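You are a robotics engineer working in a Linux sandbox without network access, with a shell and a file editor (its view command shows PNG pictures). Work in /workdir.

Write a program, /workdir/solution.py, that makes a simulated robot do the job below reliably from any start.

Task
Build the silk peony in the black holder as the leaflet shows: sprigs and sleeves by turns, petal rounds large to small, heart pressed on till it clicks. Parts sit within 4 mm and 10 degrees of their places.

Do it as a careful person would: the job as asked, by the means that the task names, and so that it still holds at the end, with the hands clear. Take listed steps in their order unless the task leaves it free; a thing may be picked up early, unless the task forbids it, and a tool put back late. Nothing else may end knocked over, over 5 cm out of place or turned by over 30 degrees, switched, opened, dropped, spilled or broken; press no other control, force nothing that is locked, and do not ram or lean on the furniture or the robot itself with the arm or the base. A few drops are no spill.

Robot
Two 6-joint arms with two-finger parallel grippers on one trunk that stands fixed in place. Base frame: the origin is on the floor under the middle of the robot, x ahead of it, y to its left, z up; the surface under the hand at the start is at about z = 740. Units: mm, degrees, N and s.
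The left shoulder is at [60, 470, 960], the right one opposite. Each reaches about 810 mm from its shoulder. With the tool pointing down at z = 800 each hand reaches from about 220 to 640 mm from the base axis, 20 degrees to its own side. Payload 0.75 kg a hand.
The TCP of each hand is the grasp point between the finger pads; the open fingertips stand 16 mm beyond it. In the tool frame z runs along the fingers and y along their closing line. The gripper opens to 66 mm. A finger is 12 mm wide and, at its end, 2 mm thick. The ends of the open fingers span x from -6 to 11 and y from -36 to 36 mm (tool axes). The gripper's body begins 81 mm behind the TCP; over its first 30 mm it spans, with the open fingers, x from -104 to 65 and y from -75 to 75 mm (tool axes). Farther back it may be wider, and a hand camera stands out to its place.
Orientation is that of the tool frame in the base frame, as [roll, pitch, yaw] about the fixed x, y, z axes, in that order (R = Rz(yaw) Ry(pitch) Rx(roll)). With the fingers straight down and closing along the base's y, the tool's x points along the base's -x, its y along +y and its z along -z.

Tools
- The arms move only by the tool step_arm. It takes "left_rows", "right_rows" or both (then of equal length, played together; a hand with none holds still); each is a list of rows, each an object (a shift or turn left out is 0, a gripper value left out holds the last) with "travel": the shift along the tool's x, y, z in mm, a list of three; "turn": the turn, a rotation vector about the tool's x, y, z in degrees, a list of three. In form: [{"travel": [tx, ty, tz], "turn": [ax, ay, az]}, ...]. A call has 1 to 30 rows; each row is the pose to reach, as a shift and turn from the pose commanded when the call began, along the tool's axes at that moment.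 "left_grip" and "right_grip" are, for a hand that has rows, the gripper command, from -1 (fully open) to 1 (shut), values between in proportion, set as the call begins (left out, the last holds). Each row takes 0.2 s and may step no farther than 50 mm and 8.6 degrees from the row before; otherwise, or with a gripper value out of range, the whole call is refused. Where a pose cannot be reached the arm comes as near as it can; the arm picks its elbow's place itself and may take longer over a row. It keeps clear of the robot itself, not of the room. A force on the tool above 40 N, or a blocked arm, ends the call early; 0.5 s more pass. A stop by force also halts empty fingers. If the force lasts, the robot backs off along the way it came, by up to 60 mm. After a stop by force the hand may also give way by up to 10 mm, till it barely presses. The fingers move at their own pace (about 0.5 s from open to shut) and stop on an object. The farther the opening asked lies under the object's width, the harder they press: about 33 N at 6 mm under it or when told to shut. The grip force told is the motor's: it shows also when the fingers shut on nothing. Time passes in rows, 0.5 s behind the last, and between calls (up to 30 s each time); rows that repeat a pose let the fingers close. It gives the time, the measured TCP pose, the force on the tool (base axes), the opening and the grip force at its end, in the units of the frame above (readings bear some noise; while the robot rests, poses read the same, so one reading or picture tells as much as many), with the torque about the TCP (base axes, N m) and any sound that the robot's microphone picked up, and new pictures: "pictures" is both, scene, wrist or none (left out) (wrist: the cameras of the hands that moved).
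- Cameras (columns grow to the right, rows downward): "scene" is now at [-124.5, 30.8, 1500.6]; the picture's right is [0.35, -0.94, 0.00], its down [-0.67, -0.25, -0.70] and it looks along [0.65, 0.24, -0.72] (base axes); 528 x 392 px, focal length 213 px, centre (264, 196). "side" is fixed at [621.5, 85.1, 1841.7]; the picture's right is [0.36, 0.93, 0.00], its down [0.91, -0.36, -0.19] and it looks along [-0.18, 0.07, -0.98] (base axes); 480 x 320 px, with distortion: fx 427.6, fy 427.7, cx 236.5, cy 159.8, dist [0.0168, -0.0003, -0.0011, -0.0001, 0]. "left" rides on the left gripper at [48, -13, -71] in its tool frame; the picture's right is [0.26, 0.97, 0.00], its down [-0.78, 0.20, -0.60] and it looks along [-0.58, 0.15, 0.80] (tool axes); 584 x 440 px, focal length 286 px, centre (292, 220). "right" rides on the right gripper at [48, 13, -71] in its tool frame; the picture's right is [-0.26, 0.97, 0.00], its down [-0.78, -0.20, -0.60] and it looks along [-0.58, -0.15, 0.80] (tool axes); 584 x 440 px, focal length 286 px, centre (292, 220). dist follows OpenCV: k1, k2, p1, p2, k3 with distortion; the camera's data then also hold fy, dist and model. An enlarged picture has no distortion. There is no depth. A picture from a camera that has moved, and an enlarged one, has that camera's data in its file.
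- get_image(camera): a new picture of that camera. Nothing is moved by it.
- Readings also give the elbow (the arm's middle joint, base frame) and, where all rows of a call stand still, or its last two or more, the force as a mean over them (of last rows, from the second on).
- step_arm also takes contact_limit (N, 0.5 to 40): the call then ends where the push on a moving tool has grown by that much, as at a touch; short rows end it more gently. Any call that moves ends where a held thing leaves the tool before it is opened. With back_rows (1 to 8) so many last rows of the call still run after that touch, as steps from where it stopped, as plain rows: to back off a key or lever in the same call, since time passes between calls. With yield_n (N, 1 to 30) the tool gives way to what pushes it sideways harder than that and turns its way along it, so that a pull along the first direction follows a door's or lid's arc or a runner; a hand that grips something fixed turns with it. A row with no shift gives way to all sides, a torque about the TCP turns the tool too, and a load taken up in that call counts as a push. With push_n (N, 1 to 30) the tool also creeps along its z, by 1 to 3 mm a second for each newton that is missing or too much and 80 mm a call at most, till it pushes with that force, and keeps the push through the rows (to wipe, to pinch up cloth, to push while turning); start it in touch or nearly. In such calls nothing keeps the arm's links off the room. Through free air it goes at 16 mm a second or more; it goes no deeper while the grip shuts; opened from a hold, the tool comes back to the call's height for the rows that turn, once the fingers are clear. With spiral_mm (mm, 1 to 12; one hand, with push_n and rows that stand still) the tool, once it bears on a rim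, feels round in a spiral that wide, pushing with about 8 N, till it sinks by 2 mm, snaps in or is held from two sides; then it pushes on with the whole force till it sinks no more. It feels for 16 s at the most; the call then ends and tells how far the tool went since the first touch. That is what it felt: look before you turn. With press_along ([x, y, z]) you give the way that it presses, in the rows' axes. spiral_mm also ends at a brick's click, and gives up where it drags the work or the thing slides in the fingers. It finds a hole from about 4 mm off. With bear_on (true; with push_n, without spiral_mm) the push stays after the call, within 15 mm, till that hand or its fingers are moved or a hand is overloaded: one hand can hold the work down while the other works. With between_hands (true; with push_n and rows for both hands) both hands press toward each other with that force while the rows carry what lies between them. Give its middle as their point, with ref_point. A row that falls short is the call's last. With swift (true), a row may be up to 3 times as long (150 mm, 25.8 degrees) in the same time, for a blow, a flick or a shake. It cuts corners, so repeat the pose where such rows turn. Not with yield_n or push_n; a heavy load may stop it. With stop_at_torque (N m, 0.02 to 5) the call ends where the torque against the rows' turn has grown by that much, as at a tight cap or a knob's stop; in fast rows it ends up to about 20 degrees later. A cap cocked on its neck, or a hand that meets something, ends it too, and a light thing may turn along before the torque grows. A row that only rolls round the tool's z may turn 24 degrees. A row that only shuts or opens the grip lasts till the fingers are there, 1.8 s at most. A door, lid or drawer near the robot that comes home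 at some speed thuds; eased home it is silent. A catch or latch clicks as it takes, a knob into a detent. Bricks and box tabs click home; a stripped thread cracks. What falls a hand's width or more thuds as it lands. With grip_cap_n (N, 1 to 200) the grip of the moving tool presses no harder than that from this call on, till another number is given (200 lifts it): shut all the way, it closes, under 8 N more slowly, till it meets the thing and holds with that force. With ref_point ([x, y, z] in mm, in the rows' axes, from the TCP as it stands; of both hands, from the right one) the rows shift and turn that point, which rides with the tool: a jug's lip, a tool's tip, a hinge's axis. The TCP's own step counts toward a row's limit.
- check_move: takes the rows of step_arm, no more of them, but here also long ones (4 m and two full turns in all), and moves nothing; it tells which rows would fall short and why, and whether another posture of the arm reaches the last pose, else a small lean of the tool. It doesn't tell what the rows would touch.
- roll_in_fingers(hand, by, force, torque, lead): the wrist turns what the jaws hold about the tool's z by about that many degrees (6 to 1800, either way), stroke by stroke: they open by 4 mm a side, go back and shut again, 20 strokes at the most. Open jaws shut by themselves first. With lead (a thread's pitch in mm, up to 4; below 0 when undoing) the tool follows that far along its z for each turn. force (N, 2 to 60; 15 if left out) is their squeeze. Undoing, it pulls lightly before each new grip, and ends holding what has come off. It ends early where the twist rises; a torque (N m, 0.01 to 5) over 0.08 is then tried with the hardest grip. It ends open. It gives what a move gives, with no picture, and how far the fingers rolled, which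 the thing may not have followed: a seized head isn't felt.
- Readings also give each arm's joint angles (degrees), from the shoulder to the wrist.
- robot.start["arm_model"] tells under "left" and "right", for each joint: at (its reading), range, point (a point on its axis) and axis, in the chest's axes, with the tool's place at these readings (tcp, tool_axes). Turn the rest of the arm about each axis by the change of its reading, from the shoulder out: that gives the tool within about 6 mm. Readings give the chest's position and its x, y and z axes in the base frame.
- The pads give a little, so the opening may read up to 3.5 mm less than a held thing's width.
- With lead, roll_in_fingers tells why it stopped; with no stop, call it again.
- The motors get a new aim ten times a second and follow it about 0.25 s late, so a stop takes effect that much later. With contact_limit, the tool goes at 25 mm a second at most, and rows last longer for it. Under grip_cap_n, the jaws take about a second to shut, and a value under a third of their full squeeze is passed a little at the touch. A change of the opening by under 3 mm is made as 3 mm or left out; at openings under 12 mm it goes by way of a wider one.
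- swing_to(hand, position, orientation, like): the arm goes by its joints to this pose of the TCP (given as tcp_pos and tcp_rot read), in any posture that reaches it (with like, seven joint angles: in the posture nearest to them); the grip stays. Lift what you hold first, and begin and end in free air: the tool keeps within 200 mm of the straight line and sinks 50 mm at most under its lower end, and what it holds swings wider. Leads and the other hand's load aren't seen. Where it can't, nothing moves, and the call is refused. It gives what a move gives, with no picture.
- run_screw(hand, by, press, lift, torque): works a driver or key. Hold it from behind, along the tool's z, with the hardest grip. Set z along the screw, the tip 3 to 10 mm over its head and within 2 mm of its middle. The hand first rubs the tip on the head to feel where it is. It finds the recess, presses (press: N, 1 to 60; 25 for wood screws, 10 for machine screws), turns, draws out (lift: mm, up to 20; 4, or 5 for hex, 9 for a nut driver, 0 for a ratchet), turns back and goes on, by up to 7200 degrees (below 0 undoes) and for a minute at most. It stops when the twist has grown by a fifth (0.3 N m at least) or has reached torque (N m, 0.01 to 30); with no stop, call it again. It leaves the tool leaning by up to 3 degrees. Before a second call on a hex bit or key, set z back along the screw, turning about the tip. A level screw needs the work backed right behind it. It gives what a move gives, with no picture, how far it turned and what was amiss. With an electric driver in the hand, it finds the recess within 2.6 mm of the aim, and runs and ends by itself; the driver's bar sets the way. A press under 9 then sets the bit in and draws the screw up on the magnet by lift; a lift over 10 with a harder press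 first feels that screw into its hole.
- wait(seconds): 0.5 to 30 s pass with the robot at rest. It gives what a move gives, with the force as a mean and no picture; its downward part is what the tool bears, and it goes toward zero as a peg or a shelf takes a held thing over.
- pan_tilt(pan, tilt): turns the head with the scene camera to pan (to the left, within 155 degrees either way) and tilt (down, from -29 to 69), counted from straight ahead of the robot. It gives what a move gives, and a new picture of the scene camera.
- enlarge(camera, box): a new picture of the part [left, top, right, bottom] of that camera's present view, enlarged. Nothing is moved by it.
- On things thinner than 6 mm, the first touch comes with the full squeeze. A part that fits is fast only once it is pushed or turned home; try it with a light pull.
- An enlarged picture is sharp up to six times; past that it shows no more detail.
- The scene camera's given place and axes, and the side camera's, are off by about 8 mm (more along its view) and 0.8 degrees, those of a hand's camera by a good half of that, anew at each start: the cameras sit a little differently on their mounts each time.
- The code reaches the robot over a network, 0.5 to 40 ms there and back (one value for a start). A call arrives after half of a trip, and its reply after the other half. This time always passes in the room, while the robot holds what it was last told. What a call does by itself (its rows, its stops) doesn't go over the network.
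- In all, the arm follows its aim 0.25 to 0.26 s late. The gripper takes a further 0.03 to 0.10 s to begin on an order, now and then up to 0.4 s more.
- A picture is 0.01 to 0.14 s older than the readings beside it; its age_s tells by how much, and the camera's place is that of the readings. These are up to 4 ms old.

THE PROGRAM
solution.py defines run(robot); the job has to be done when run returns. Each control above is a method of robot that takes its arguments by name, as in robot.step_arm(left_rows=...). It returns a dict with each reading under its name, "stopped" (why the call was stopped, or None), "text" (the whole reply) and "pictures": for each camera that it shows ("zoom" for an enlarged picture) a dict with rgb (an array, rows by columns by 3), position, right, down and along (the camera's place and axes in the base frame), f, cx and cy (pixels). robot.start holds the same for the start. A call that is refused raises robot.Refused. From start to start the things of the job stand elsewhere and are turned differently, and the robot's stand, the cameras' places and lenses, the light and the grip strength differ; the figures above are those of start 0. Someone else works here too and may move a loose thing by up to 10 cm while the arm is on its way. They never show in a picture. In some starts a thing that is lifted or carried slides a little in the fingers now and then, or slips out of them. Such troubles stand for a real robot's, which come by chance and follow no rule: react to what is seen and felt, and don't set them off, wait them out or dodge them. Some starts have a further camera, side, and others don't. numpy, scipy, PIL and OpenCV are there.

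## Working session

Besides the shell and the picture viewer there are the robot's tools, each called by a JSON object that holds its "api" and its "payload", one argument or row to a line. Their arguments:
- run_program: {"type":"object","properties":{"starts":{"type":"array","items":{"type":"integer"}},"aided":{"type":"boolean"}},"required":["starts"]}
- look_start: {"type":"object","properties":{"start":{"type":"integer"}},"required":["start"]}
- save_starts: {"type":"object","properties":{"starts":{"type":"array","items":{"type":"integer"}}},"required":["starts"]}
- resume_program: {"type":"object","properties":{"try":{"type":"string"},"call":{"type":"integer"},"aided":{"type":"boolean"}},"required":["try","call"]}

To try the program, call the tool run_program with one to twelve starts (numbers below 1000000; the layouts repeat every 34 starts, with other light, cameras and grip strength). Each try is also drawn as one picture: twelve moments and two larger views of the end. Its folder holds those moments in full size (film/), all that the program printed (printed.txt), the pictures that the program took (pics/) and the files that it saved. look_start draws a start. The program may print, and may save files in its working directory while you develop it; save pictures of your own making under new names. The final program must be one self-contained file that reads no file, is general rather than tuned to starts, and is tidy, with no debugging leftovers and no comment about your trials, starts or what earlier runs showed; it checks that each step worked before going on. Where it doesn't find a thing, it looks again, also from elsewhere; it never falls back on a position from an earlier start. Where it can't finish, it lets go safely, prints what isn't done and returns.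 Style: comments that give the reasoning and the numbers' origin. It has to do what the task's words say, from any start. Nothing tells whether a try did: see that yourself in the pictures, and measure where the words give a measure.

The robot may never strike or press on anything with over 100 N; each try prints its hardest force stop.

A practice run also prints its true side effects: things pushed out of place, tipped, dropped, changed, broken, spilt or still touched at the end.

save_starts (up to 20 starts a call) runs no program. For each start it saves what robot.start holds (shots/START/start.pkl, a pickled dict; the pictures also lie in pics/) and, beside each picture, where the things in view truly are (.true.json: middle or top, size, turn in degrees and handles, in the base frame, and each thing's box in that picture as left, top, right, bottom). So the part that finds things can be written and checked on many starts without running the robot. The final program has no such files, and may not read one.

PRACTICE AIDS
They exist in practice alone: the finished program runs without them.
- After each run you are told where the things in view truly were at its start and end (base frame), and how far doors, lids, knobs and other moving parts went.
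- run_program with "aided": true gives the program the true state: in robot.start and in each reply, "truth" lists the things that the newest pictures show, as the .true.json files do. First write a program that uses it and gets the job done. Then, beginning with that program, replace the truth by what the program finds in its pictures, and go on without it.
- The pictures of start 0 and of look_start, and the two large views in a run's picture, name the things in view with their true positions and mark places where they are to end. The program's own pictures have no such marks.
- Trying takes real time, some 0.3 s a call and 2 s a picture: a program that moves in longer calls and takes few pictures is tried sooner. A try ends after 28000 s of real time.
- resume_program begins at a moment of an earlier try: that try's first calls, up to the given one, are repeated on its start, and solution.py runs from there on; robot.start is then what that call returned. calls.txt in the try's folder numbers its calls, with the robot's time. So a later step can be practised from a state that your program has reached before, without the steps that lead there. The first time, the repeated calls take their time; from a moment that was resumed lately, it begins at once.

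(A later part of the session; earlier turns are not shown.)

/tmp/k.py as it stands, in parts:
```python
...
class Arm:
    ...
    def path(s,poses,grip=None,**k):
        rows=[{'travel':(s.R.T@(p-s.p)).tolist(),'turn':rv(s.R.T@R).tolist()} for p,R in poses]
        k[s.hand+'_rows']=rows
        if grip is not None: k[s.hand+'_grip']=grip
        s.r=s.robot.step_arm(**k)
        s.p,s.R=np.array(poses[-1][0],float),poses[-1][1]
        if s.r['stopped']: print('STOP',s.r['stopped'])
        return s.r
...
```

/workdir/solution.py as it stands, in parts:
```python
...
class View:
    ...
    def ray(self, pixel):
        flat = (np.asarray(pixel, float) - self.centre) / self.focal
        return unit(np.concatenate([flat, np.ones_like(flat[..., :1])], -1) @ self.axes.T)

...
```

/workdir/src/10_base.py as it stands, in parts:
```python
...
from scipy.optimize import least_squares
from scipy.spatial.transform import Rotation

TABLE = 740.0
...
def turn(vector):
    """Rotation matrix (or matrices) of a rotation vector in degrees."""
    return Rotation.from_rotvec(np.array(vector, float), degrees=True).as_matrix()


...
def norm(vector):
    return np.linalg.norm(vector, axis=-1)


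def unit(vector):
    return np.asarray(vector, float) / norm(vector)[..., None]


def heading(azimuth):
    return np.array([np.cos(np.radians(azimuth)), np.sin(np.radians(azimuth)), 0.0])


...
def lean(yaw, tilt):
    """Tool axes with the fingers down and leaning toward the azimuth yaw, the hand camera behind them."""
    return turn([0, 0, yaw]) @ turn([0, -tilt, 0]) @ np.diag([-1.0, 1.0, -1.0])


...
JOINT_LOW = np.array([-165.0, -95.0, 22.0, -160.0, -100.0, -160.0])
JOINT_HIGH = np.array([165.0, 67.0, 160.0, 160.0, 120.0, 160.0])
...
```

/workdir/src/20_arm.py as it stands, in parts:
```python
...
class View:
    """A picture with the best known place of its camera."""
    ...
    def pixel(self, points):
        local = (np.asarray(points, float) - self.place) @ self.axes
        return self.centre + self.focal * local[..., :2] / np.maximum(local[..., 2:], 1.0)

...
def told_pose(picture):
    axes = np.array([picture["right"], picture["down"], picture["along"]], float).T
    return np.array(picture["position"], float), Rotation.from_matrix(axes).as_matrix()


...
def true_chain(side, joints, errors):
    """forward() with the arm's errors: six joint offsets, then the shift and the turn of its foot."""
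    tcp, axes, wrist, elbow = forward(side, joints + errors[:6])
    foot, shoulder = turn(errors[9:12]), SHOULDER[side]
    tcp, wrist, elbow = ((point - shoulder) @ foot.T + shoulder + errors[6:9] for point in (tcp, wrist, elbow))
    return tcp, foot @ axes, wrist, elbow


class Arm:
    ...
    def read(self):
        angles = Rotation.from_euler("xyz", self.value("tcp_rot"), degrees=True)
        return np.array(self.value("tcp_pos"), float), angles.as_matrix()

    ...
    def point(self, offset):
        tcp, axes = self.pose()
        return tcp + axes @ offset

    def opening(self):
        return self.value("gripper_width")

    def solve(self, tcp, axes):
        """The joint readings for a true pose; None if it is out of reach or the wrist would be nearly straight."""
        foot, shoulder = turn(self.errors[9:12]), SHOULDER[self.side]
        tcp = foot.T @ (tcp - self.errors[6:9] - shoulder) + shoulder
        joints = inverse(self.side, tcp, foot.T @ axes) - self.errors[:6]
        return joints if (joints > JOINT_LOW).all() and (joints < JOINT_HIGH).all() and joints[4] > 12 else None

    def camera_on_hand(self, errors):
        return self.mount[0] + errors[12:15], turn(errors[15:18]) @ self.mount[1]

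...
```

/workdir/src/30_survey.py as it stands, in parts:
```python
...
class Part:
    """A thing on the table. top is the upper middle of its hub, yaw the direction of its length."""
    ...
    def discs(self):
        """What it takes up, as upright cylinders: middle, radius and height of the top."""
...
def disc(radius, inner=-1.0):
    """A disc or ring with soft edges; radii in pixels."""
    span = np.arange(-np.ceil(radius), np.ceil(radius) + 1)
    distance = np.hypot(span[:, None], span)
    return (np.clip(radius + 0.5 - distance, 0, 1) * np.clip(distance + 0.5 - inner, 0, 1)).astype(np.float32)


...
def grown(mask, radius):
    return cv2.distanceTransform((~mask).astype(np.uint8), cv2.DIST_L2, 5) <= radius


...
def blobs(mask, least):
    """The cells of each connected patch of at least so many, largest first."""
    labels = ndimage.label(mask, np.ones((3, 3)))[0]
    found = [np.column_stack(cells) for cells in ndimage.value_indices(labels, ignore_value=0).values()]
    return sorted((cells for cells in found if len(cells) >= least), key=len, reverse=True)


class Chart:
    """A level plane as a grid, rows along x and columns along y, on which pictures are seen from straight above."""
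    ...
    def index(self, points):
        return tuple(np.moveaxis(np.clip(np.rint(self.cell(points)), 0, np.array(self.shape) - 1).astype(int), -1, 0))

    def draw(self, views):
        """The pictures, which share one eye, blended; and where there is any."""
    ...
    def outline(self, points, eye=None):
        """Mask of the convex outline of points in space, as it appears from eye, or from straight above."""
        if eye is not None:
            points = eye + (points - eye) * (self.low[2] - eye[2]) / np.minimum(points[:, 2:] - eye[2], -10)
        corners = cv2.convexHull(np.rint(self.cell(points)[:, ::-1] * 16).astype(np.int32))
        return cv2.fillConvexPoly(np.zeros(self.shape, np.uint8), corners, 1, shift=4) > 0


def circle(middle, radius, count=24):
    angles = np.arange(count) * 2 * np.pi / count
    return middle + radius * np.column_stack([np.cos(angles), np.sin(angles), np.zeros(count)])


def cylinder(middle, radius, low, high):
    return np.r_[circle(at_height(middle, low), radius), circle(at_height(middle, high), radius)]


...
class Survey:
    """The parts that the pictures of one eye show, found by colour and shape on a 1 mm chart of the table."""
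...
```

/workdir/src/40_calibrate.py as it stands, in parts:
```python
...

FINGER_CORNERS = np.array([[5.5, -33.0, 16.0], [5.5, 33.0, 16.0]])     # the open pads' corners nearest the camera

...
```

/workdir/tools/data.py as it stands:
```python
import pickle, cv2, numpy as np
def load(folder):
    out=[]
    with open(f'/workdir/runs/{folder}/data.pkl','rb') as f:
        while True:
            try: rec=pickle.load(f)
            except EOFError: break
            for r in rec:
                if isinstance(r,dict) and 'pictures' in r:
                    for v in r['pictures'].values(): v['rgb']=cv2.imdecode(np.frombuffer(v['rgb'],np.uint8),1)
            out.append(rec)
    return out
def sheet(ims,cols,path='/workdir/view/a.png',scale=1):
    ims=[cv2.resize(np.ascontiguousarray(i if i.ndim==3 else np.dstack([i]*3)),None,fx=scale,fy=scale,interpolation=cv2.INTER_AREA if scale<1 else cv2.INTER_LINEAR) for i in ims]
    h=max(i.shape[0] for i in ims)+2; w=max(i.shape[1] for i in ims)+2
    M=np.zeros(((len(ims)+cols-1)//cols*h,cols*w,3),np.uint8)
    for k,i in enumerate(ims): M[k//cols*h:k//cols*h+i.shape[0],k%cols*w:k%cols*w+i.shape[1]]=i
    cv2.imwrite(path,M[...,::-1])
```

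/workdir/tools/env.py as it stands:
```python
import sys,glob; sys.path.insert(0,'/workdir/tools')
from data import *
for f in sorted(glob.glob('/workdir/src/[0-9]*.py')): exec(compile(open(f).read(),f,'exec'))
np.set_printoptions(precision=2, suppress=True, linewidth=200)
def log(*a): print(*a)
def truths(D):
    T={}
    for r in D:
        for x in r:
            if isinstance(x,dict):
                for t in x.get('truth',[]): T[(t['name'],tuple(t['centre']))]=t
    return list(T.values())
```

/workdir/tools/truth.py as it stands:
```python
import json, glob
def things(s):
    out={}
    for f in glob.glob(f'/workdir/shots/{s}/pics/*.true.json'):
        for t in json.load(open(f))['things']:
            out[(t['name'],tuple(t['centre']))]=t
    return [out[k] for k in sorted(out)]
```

```bash
cd /workdir; cat >> tools/tcal.py <<'E'
    if len(sys.argv)>1 and float(sys.argv[1])<.1:
      for arm in arms:
        h=View(rb.start['pictures'][arm.side],*arm.camera_on_hand(arm.errors))
        bright=np.sort([v.rgb[...,1] for v in arm.views],0)[-2]
        I=cv2.cvtColor(cv2.resize(np.clip(bright*2.,0,255).astype(np.uint8),None,fx=5,fy=5,interpolation=cv2.INTER_CUBIC),cv2.COLOR_GRAY2RGB)
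        for c,y in zip(arm.corners,(-33,33)):
            cv2.circle(I,tuple(np.int32(c*5+2)),2,(255,0,0),-1)
            for X in np.arange(-10,11,5):
                for Z in (16,11,6): cv2.circle(I,tuple(np.int32(h.pixel([X,y,Z])*5+2)),2,(0,255,0) if Z==16 else (0,128,255),-1)
            u,v=np.int32(c*5); IM=globals().setdefault('IM',[]); IM.append(I[v-60:v+240,u-110:u+110])
        globals().setdefault('RAY',[]).append((h.place,h.ray(arm.corners)))
if 'IM' in globals():
    sheet(IM[:16],8,scale=.9)
    for k in (0,1):
        A=sum(np.eye(3)-np.outer(r[k],r[k]) for p,r in RAY); b=sum((np.eye(3)-np.outer(r[k],r[k]))@p for p,r in RAY); print(np.linalg.solve(A,b))
E
python3 tools/tcal.py 0.01 024_start0 023_start1 024_start9 024_start21 024_start39 | tail -2
```

```text
[  8.89 -32.76  14.4 ]
[ 8.49 32.76 15.41]
```

View /workdir/view/a.png

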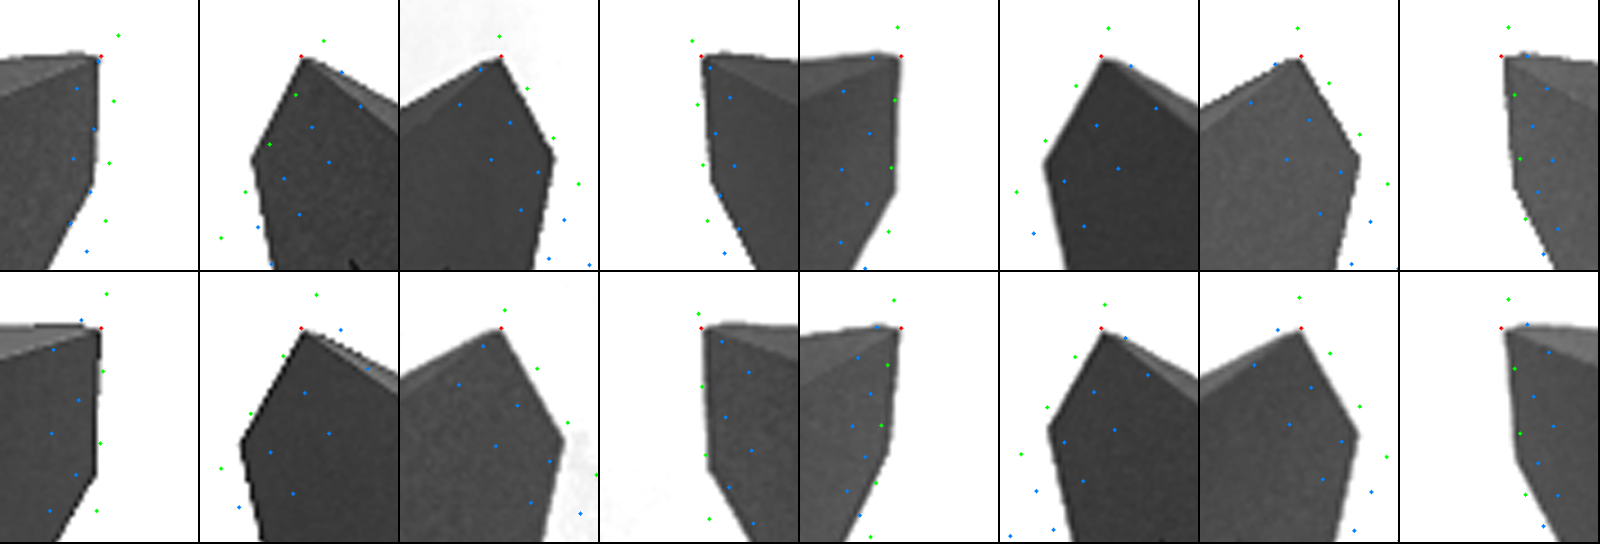

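```bash
cd /workdir; sed -i 's/FINGER_CORNERS = np.array(\[\[5.5, -33.0, 16.0\], \[5.5, 33.0, 16.0\]\])/FINGER_CORNERS = np.array([[8.7, -32.8, 15.2], [8.7, 32.8, 15.2]])/' src/40_calibrate.py; python3 - <<'E'
s=open('/workdir/tools/tcal.py').read()
s=s[:s.index("    if len(sys.argv)>1 and float")]
open('/workdir/tools/tcal.py','w').write(s)
open('/tmp/b.py','w').write(s+'''
    IM=[]
    for arm in arms:
        h=View(rb.start['pictures'][arm.side],*arm.camera_on_hand(arm.errors))
        bright=np.sort([v.rgb[...,1] for v in arm.views],0)[-2]
        for y in (-32.8,32.8):
            Z,X=np.meshgrid(np.arange(-60,20,1/7),np.arange(-25,30,1/7),indexing='ij')
            I=cv2.cvtColor(np.clip(cv2.remap(bright,h.pixel(np.stack([X,X*0+y,Z],-1)).astype(np.float32),None,cv2.INTER_CUBIC)*3.,0,255).astype(np.uint8),cv2.COLOR_GRAY2RGB)
            for z in range(-60,20,10): I[(z+60)*7,::3]=(255,0,0) if z==0 else (0,200,0)
            for x in range(-20,30,10): I[::3,(x+25)*7]=(255,0,0) if x==0 else (0,200,0)
            IM.append(I)
    sheet(IM,4)
''')
E
python3 /tmp/b.py 2 024_start21; python3 tools/tcal.py 2 024_start0 023_start1 024_start9 024_start39 | grep -v off
```

```text
024_start21 10s [n41 med 0.22 p90 0.41 max 0.5] [-0.63 -0.15 -0.09 -0.07] [n53 med 0.24 p90 0.51 max 1.0] [ 0.16 -0.16  0.49 -0.09] [n33 med 0.09 p90 0.16 max 0.6]  
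  L [-0.09 -0.52 -0.43  1.62  0.15 -2.47 -5.31  1.02 -2.06  0.09  0.45  0.01  1.59 -5.46 -0.57  0.09  0.3  -0.03]
  R [-0.68 -1.01  0.49  1.32  2.32  1.82  1.06 -1.79  0.17 -0.25  0.64 -0.04 -3.42  3.75  0.07 -0.05 -0.3   0.51]
  off [-5.52 -3.09] scatter 3.2 z [('spr', 748.8), ('spr', 748.7), ('spr', 748.4), ('cal', 751.9), ('sle', 762.9), ('sle', 761.8), ('sle', 761.9)]
024_start0 8s [n36 med 0.25 p90 0.58 max 0.9] [0.49 0.03 1.55 0.12] [n55 med 0.22 p90 0.37 max 0.5] [ 0.72 -0.06 -1.04  0.48] [n28 med 0.08 p90 0.19 max 0.2]  
  L [-1.35 -0.26 -0.36  3.98  0.29 -1.09  2.86  3.47 -2.09 -0.38  0.3   0.07  0.45  3.18 -3.9   0.21 -0.62  0.33]
  R [ 0.32  0.35 -0.31 -0.53 -2.34 -0.04 -1.85 -0.92 -2.61  0.34 -0.02  0.02  0.98  1.89 -1.64  0.05  0.09  0.3 ]
023_start1 10s [n38 med 0.28 p90 0.64 max 0.8] [-0.46 -0.17  0.06 -0.17] [n70 med 0.26 p90 0.54 max 1.6] [-0.05 -0.16  0.91 -0.27] [n31 med 0.07 p90 0.16 max 0.4]  
  L [ 0.71 -0.56 -0.4  -2.74  2.24 -3.22  1.98 -2.48 -1.78  0.27  0.63 -0.04 -1.86  0.22  8.63  0.18  0.41 -0.23]
  R [ 0.89  0.34  0.18 -3.19  0.59  2.03  0.22  4.02  0.41 -0.24 -0.41  0.05 -0.07  5.24  4.03  0.14  0.05  0.3 ]
024_start9 10s [n31 med 0.37 p90 0.77 max 1.2] [ 0.07 -0.1   0.25 -0.21] [n60 med 0.23 p90 0.52 max 0.8] [ 0.95  0.16 -0.21  0.62] [n28 med 0.13 p90 0.24 max 0.4]  
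  L [ 1.38  0.08 -0.85 -1.03 -5.41 -2.69 -4.65  1.   -0.16  0.18  0.47 -0.07 -5.74  1.49  7.44  0.29  0.18 -0.21]
  R [-2.11 -0.45  0.37  2.68  1.75  4.3   3.45 -1.89 -1.87  0.15  0.19 -0.09 -5.25 -0.32  6.07 -0.2  -0.02  0.31]
024_start39 10s [n40 med 0.19 p90 0.38 max 0.5] [ 1.28  1.12 -0.05  0.1 ] [n78 med 0.47 p90 1.62 max 16.9] [-1.17 -0.08 -0.33  0.01] [n29 med 0.12 p90 0.23 max 0.3]  
  L [ 0.22  0.29 -0.12  1.31 -1.11  0.18 -0.32  2.24 -0.39 -0.12 -0.2  -0.01 -2.69 -5.24 -0.23 -0.06  0.21 -0.37]
  R [-1.12 -0.17 -0.23  1.55  3.81  0.68  4.   -1.63 -1.18 -0.05  0.23 -0.06  1.   -1.59  2.66 -0.17 -0.7   0.27]
```

View /workdir/view/a.png

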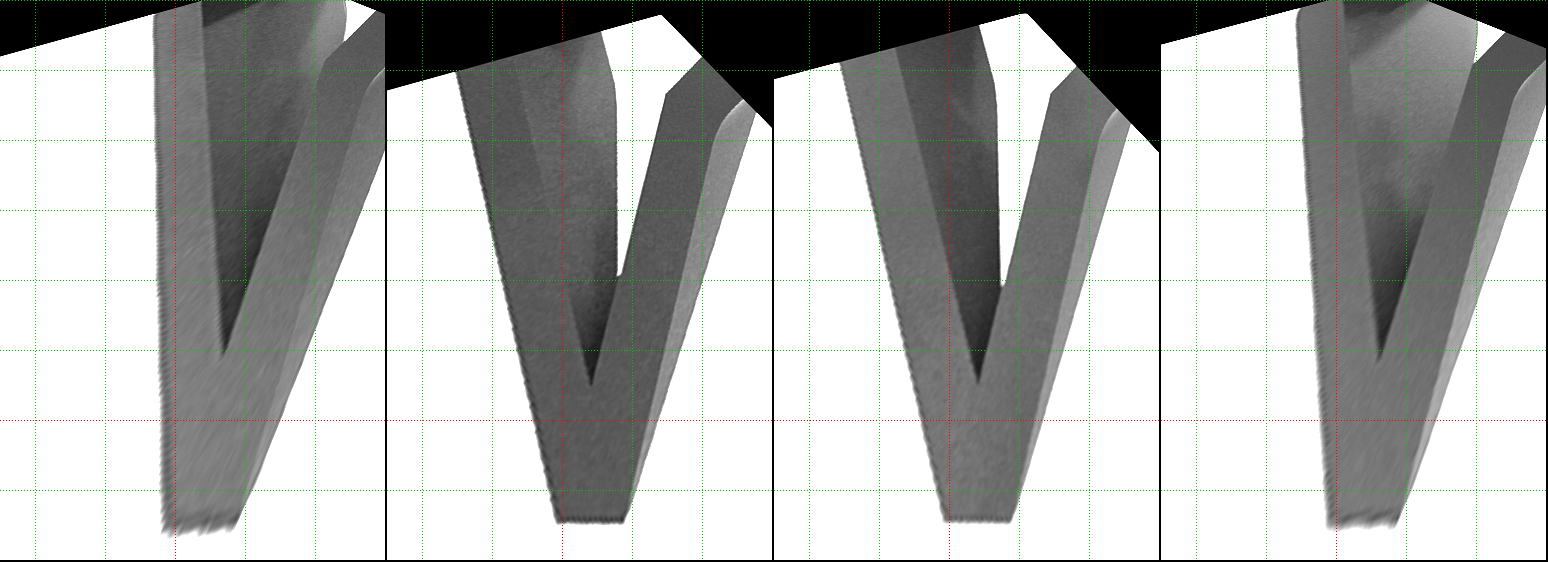

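```bash
cd /workdir; cat dev/e9.py; cat runs/018_start1/log.txt | cut -c1-170 | head -24; python3 - <<'E'
import sys; sys.path.insert(0,'tools')
from truth import things
import numpy as np
seen=set()
for s in range(34):
    for t in things(s):
        if t['name'] not in seen: seen.add(t['name']); print(s,t['name'],t['centre'],t['size'],t.get('foot_top_z'))
H=[];F=[]
for s in range(34):
    T=things(s)
    for t in T:
        c=np.array(t['centre'][:2])
        if t['name']=='stem holder': H.append(round(np.linalg.norm(c-[60,470])))
        if t['name']=='petal round' and t['size'][0]==70: F.append(round(min(np.linalg.norm(c-[60,470]),np.linalg.norm(c-[60,-470]))))
print(H); print(F)
E
```

```text
def side(robot,Rr,P,w=200):
    c=robot.get_image(camera='right')['pictures']['right']; return zoom(robot,'right',c,P,w)
def run(robot):
    L=Hand(robot,'left',CAL1); Rr=Hand(robot,'right')
    H=np.array([510,136,780.])
    p,R=look_at('right',H+[0,0,90],65,12,330); log('right',p,Rr.solve(p,R))
    Rr.swing([330,-350,1050],down())
    c=np.array([344,223,757.]); d=np.array([np.cos(np.radians(87)),np.sin(np.radians(87)),0])
    R=down(-93,-30); g=c+d*66; t=g-8*R[:,2]
    L.grip(-.1)
    L.swing(t+[0,0,70],R); L.to(t+[0,0,35],R); L.to(t+[0,0,12]); L.to(t,step=5); L.show('at',t,R)
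    L.grip(1,n=4,pictures='wrist'); L.show('shut',t,R)
    L.shift([0,0,150],step=20,pictures='wrist'); L.show('up')
    Rr.swing(p,look_at('right',H+[0,0,90],65,12,330)[1])
    R=down(azim('left',H)-30,60); t=H+[0,0,52]-8*R[:,2]
    L.travel(t+[0,0,60],R); L.show('over',t,R)
    L.to(t+[0,0,30],R); L.show('over',t,R)
    L.to(t+[0,0,15],R,step=5); L.show('over',t,R)
    L.to(t+[0,0,6],step=3,pictures='wrist'); L.show('over',t,R)
    zoom(robot,'left',L.cam(L.r['pictures']['left']),H,200)
    side(robot,Rr,H,150); log(tru(L.r,'flower stem'))
    L.to(t+[0,0,-30],step=3,contact_limit=12,pictures='wrist'); L.show('in',t,R); log(L.r['text'][-500:]); log(tru(L.r,'flower stem'),tru(L.r,'stem holder'))
    side(robot,Rr,H,150)
    L.grip(.3,n=4,pictures='wrist'); L.show('open',t,R); log(L.r['text'][-300:]);  log(tru(L.r,'flower stem'),tru(L.r,'stem holder'))
    L.shift(-60*np.array([R[0,2],R[1,2],0])+[0,0,20],pictures='wrist'); log(tru(L.r,'flower stem'),tru(L.r,'stem holder'))
    side(robot,Rr,H,150)
right [409.48 -80.38 918.  ] [ 42.59  17.14 105.23  39.18  23.49 -68.73]
at t 8.2 true [346.75 285.39 763.3 ] [-0.5   0.47 -0.63] [ 0.41  0.64 -0.45] F [-2.5  1.7  4.1] w 36.0 0.1 cmd-read [2.19 0.03 1.57]
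shut t 9.8 true [347.51 284.89 762.87] [ 0.27 -0.02 -1.06] [ 0.21  0.46 -0.25] F [ 0.6 -2.6  6.4] w 9.6 32.6 cmd-read [1.39 0.53 1.97]
up t 12.1 true [344.23 290.15 901.5 ]   F [ 0.2  0.2 -7.1] w 9.6 32.7 cmd-read [ 3.99 -2.97 14.67]
travel [ 44.56  14.31 105.02 -19.42  80.99 -38.18] [  23.14   26.41  106.65   99.06   33.63 -120.65] lowest 870.1633406063006
over t 18.8 true [504.48 142.2  890.88] [-2.76 -0.16 54.88] [ 0.5   0.54 -0.51] F [-2.6  1.7  4.5] w 9.6 33.3 cmd-read [2.71 0.3  5.07]
over t 20.2 true [509.49 142.93 868.79] [ 2.25  0.57 32.79] [-0.39 -0.55  0.67] F [ 1.5 -0.8  3.5] w 9.6 32.8 cmd-read [ 0.97 -1.24  3.39]
over t 21.7 true [505.21 142.42 847.24] [-2.04  0.06 11.24] [ 0.06  0.68 -0.12] F [-8.1  3.4  4.8] w 9.6 32.6 cmd-read [ 3.03 -1.31  7.4 ]
over t 22.8 true [506.81 142.17 841.67] [-0.44 -0.18  5.67] [ 0.17  0.87 -0.19] F [-8.6  2.7  5.5] w 9.6 32.9 cmd-read [ 3.47 -1.17  7.76]
[{'name': 'flower stem', 'centre': [509.0, 137.0, 904.0], 'size': [11.0, 11.0, 236.0], 'yaw': -76.0, 'tilt': 1, 'foot_top_z': [786.0, 1022.0]}]
in t 26.1 true [507.5  141.2  811.42] [  0.25  -1.16 -24.58] [-0.38  0.36  0.01] F [-3.9  0.3  5. ] w 9.6 33.4 cmd-read [ 3.61 -0.58  3.19]
7.8, 1157.1]
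right_tcp_pos: [408.0, -82.4, 911.8]
right_tcp_rot: [-168.4, 38.8, -96.3]
right_wrist_force: [-4.0, -3.6, 2.5]
right_ft_torque: [-0.08, 0.05, 0.12]
right_gripper_width: 66.0
right_grip_force: 0.0
right_joint angles: [42.5, 17.7, 0.0, 105.3, 38.5, 23.9, -68.1]
right_elbow: [169.1, -369.9, 1228.0]
left joints allow a turn about the tool's z of: [30.0, -310.0]
chest position: [-0.2, -0.0, 959.8]
chest axes: [[1.0, 0.0, 0.0], [0.0, 1.0, 0.0], [0.0, 0.0, 1.0]]
head pan, tilt: [8.3, 59.2]
0 calyx [399.0, -27.0, 746.0] [32.0, 32.0, 12.0] [740.0, 752.0]
0 flower stem [295.0, 288.0, 757.0] [11.0, 11.0, 236.0] [751.0, 764.0]
0 leaf sprig [379.0, -153.0, 746.0] [140.0, 32.0, 12.0] [740.0, 752.0]
0 petal round [369.0, 507.0, 754.0] [98.0, 93.0, 28.0] [740.0, 768.0]
0 stem holder [482.0, 182.0, 760.0] [100.0, 100.0, 40.0] [740.0, 780.0]
0 stem sleeve [288.0, -22.0, 759.0] [11.0, 11.0, 22.0] [748.0, 770.0]
9 stamen ring [471.0, -243.0, 748.0] [22.0, 22.0, 15.0] [732.0, 764.0]
16 flower heart [324.0, -297.0, 756.0] [16.0, 16.0, 16.0] [748.0, 764.0]
[511, 560, 631, 502, 542, 570, 474, 572, 535, 572, 604, 603, 489, 621, 627, 588, 566, 624, 529, 482, 582, 510, 550, 576, 525, 598, 534, 520, 651, 564, 457, 669, 642, 599]
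[672, 724, 623, 590, 674, 667, 686, 670, 700, 712, 725, 683, 703, 643, 591, 683, 692, 641, 645, 702, 649, 728, 734, 696, 690, 695, 693, 683, 716, 703, 710, 590, 703, 708]
```

```bash
cd /workdir; cat > src/50_room.py <<'E'
# ---------------------------------------------------------- keeping the hands clear

PAD = np.array([3.7, 0.0, 15.3])        # middle of the fingertips' 10 mm wide end, as the hand cameras show it
FLOWER_RADIUS = 72                      # half a sprig


def finger_points(opening):
    """Points on the fingers, which widen by 16 and 12 degrees and thicken from 10 mm behind their ends on."""
    return np.array([[x, way * (opening / 2 + thick), PAD[2] - back] for back in (0, 3, 6, 10, 15, 20, 27, 35, 45, 55)
                     for x in np.linspace(-1.4 - 0.29 * back, 8.9 + 0.22 * back, 4)
                     for thick in (0, 2.5 + 0.35 * max(0, back - 10)) for way in (-1, 1)])


# The gripper's body is a cross: the fingers' rail along y, and a narrower part along x.
BODY = np.array([[x, y, z] for x in np.linspace(-104, 65, 8) for y in np.linspace(-75, 75, 7) for z in (-81, -112, -145)
                 if abs(y) < 30 or abs(x) < 35] + [[48, -13, -62], [48, 13, -62]])


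def arm_points(arm, joints, hand):
    """The hand's points (tool axes) and points round the forearm in the base frame, for each set of joint angles."""
    tcp, axes, wrist, elbow = true_chain(arm.side, np.atleast_2d(joints), arm.errors)
    spine = wrist[:, None] + (elbow - wrist)[:, None] * np.linspace(0, 0.8, 9)[:, None]
    forearm = (spine[:, :, None] + 40 * np.r_[np.eye(3), -np.eye(3)]).reshape(len(tcp), -1, 3)
    return np.concatenate([tcp[:, None] + hand @ axes.transpose(0, 2, 1), forearm], 1)


class Room:
    """How high things stand on the table, cell by cell of the survey's chart."""

    def __init__(self, survey):
        self.chart = chart = survey.chart
        colours = survey.colours
        bare = survey.open & (colours.strength < 0.14) & (colours.light > -0.7)
        cells = blobs(~grown(~bare, 6), 1)[0]
        self.table = chart.outline(chart.points[tuple(cells.T)])
        other = self.table & survey.open & ~bare
        for part in survey.parts:
            for middle, radius, top in part.discs():
                other &= ~chart.outline(cylinder(middle, radius + 5, TABLE, top + 4), survey.eye)
        # Bare wood is the flat pin board or the stem's rest; what else is there is taken to be 40 mm high.
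        self.fixed = np.where(grown(~grown(~other, 2), 3), TABLE + 9, TABLE)
        self.fixed[other & grown(~grown(~(other & ~colours["wood"]), 5), 20)] = TABLE + 40
        for cells in blobs(survey.paper, 3000):
            sheet = np.zeros(chart.shape, bool)
            sheet[tuple(cells.T)] = True
            if (colours.strength[sheet] > 0.3).mean() > 0.004:      # printed, so no wall: 235 mm high, leaning back a little
                self.fixed = np.maximum(self.fixed, TABLE + np.minimum(5 * np.cumsum(sheet, 0) * sheet, 235))
        self.fixed[[0, -1]] = self.fixed[:, [0, -1]] = TABLE

    def heights(self, discs):
        heights = self.fixed.astype(np.float32)
        for middle, radius, top in discs:
            mask = self.chart.outline(circle(middle, radius))
            heights[mask] = np.maximum(heights[mask], top)
        return Heights(self.chart, heights)


class Heights:
    def __init__(self, chart, heights):
        self.chart, self.exact = chart, heights
        self.wide = cv2.dilate(heights, (disc(16) > 0.5).astype(np.uint8))     # nothing slips between points 25 mm apart

    def gap(self, points, exact=False):
        """Least height of the points over what stands below them."""
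        gaps = points[..., 2] - (self.exact if exact else self.wide)[self.chart.index(points)]
        trunk = (points[..., 0] < 110) & (abs(points[..., 1]) < 330)
        return np.where(trunk, -100, gaps).min(-1)


def plan_path(arm, other, heights, goal):
    """Corners in joint space that lead to goal clear of the things and of the other arm; None if none are found."""
    start = arm.joints()
    hand = np.r_[BODY, finger_points(arm.opening())[::5], arm.load]
    obstacle = cKDTree(arm_points(other, other.joints(), np.r_[BODY, finger_points(other.opening()), other.load])[0])

    def room_at(joints):
        points = arm_points(arm, joints, hand)
        return np.minimum(heights.gap(points), obstacle.query(points, distance_upper_bound=80)[0].min(-1) - 15)

    def free(a, b):
        # A rising arm sags up to 20 mm under its command, so 35 mm are kept; toward an end only what that end has.
        part = np.linspace(0, 1, int(abs(b - a).max() / 2) + 2)
        joints = a + (b - a) * part[:, None]
        need = np.min([np.maximum(0, room - 2) + 2 * norm(joints[:, :3] - end[:3]) for end, room in ends], 0)
        return (room_at(joints) > np.minimum(need, 35)).all()

    ends = [(end, room_at(end)[0]) for end in (start, goal)]
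    if free(start, goal):
        return [goal]
    random, weights = np.random.default_rng(0), np.array([1, 1, 1, 0.3, 0.5, 0.2])
    blend = random.uniform(0, 1, (600, 1))
    vias = start + (goal - start) * blend + random.normal(size=(600, 6)) * [15, 15, 15, 5, 10, 5] * random.uniform(0.2, 1.8, (600, 1))
    vias = vias[(vias > JOINT_LOW).all(1) & (vias < JOINT_HIGH).all(1) & (vias[:, 4] > 15)]
    vias = vias[room_at(vias) > 40]
    vias = vias[np.argsort(norm((vias - start) * weights) + norm((vias - goal) * weights))][:150]
    firsts, lasts = [], []
    for via in vias:
        out, back = free(start, via), free(via, goal)
        if out and back:
            return [via, goal]
        firsts += [via] * int(out)
        lasts += [via] * int(back)
    for first, last in itertools.product(firsts[:12], lasts[:12]):
        if free(first, last):
            return [first, last, goal]
    return None


# -------------------------------------------------------------------- grasps

# Height of the fingertips over the part's underside, its width there, and the opening to come down with.
GRIP = {"round": (3.8, 13, 21), "sprig": (3.5, 13, 22), "sleeve": (11, 11, 24), "calyx": (6, 13, 22),
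        "stamen": (4, 13, 32), "heart": (10, 16, 27), "stem": (0, 11, 36)}
CUP_TILT = {42: 22, 56: 30}             # leaning further, the fingers would press on the cup's rim


class Grasp:
    """The fingers close level, leaning by tilt toward yaw; their point offset (tool axes) comes to point."""

    def __init__(self, part, yaw, tilt):
        self.yaw, self.tilt, self.axes = yaw, tilt, lean(yaw, tilt)
        height, self.width, self.opening = GRIP[part.kind]
        if part.kind == "stem":         # on the thick foot, leaving 52 mm of it free for the 30 mm deep bore
            self.axis = -heading(part.yaw)
            self.point, self.offset, height = part.top - 66 * self.axis, PAD - [0, 0, 7], 52
        else:
            self.axis = part.axis
            self.point = part.top - part.axis * (HUB_HEIGHT[part.kind] - height)
            if part.axis[2] < 0.5:      # lying: the fingertips reach past its axis
                self.offset = PAD - [0, 0, 2]
            else:                       # the lower corner of a leaning fingertip stays within 1.8 mm of that height
                self.offset = PAD + [np.sign(tilt) * max(0, 5.2 - 1.8 / max(abs(np.sin(np.radians(tilt))), 0.1)), 0, 0]
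        self.tcp = self.point - self.axes @ self.offset
        self.up = self.axes.T @ self.axis                   # the part's axis and the middle of its underside, in tool axes
        self.foot = self.offset - self.up * height

    def upright(self, yaw):
        """Tool axes that hold the part upright."""
        across = np.cross(self.up, [0, 0, 1.0] if abs(self.up[1]) > 0.9 else [0, 1.0, 0])
        held = np.array([-unit(across), np.cross(self.up, -unit(across)), self.up])
        return turn([0, 0, yaw]) @ held


E
sed -i 's/^from scipy.spatial.transform import Rotation/from scipy.spatial import cKDTree\nfrom scipy.spatial.transform import Rotation/' src/10_base.py
cat > /tmp/a.py <<'E'
exec(open('/workdir/tools/env.py').read())
g=Grasp(Part('round',[0,0,747],width=70),20,25); print(g.upright(20)-lean(20,25),g.foot)
g=Grasp(Part('stem',[0,0,757],yaw=87),-93,-30); print(g.upright(20)-lean(20,60),g.foot)
ims=[]
for run in ['024_start0','023_start1','024_start9','024_start21','022_start30','024_start39']:
    D=load(run); V=[View(r[1]['pictures']['zoom'],*told_pose(r[1]['pictures']['zoom'])) for r in D if r[0]=='tile']
    white=np.median(Chart((340,-250),(640,450),TABLE,5).draw(V)[0].reshape(-1,3),0)
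    S=Survey(V,white); R=Room(S); H=R.heights([d for p in S.parts for d in p.discs()]).exact-740
    I=np.clip(S.chart.draw(V)[0]/white*100,0,255).astype(np.uint8); I[...,0]=np.where(H>0,np.clip(130+H*3,0,255),I[...,0]); I[R.table,2]+=50
    ims.append(I[::-1,::-1])
sheet(ims,3,scale=.45)
E
python3 /tmp/a.py
```

```text
[[0. 0. 0.]
 [0. 0. 0.]
 [0. 0. 0.]] [ 6.25  0.   18.74]
[[ 0.  0.  0.]
 [-0.  0. -0.]
 [-0. -0.  0.]] [48.73  0.   34.3 ]
```

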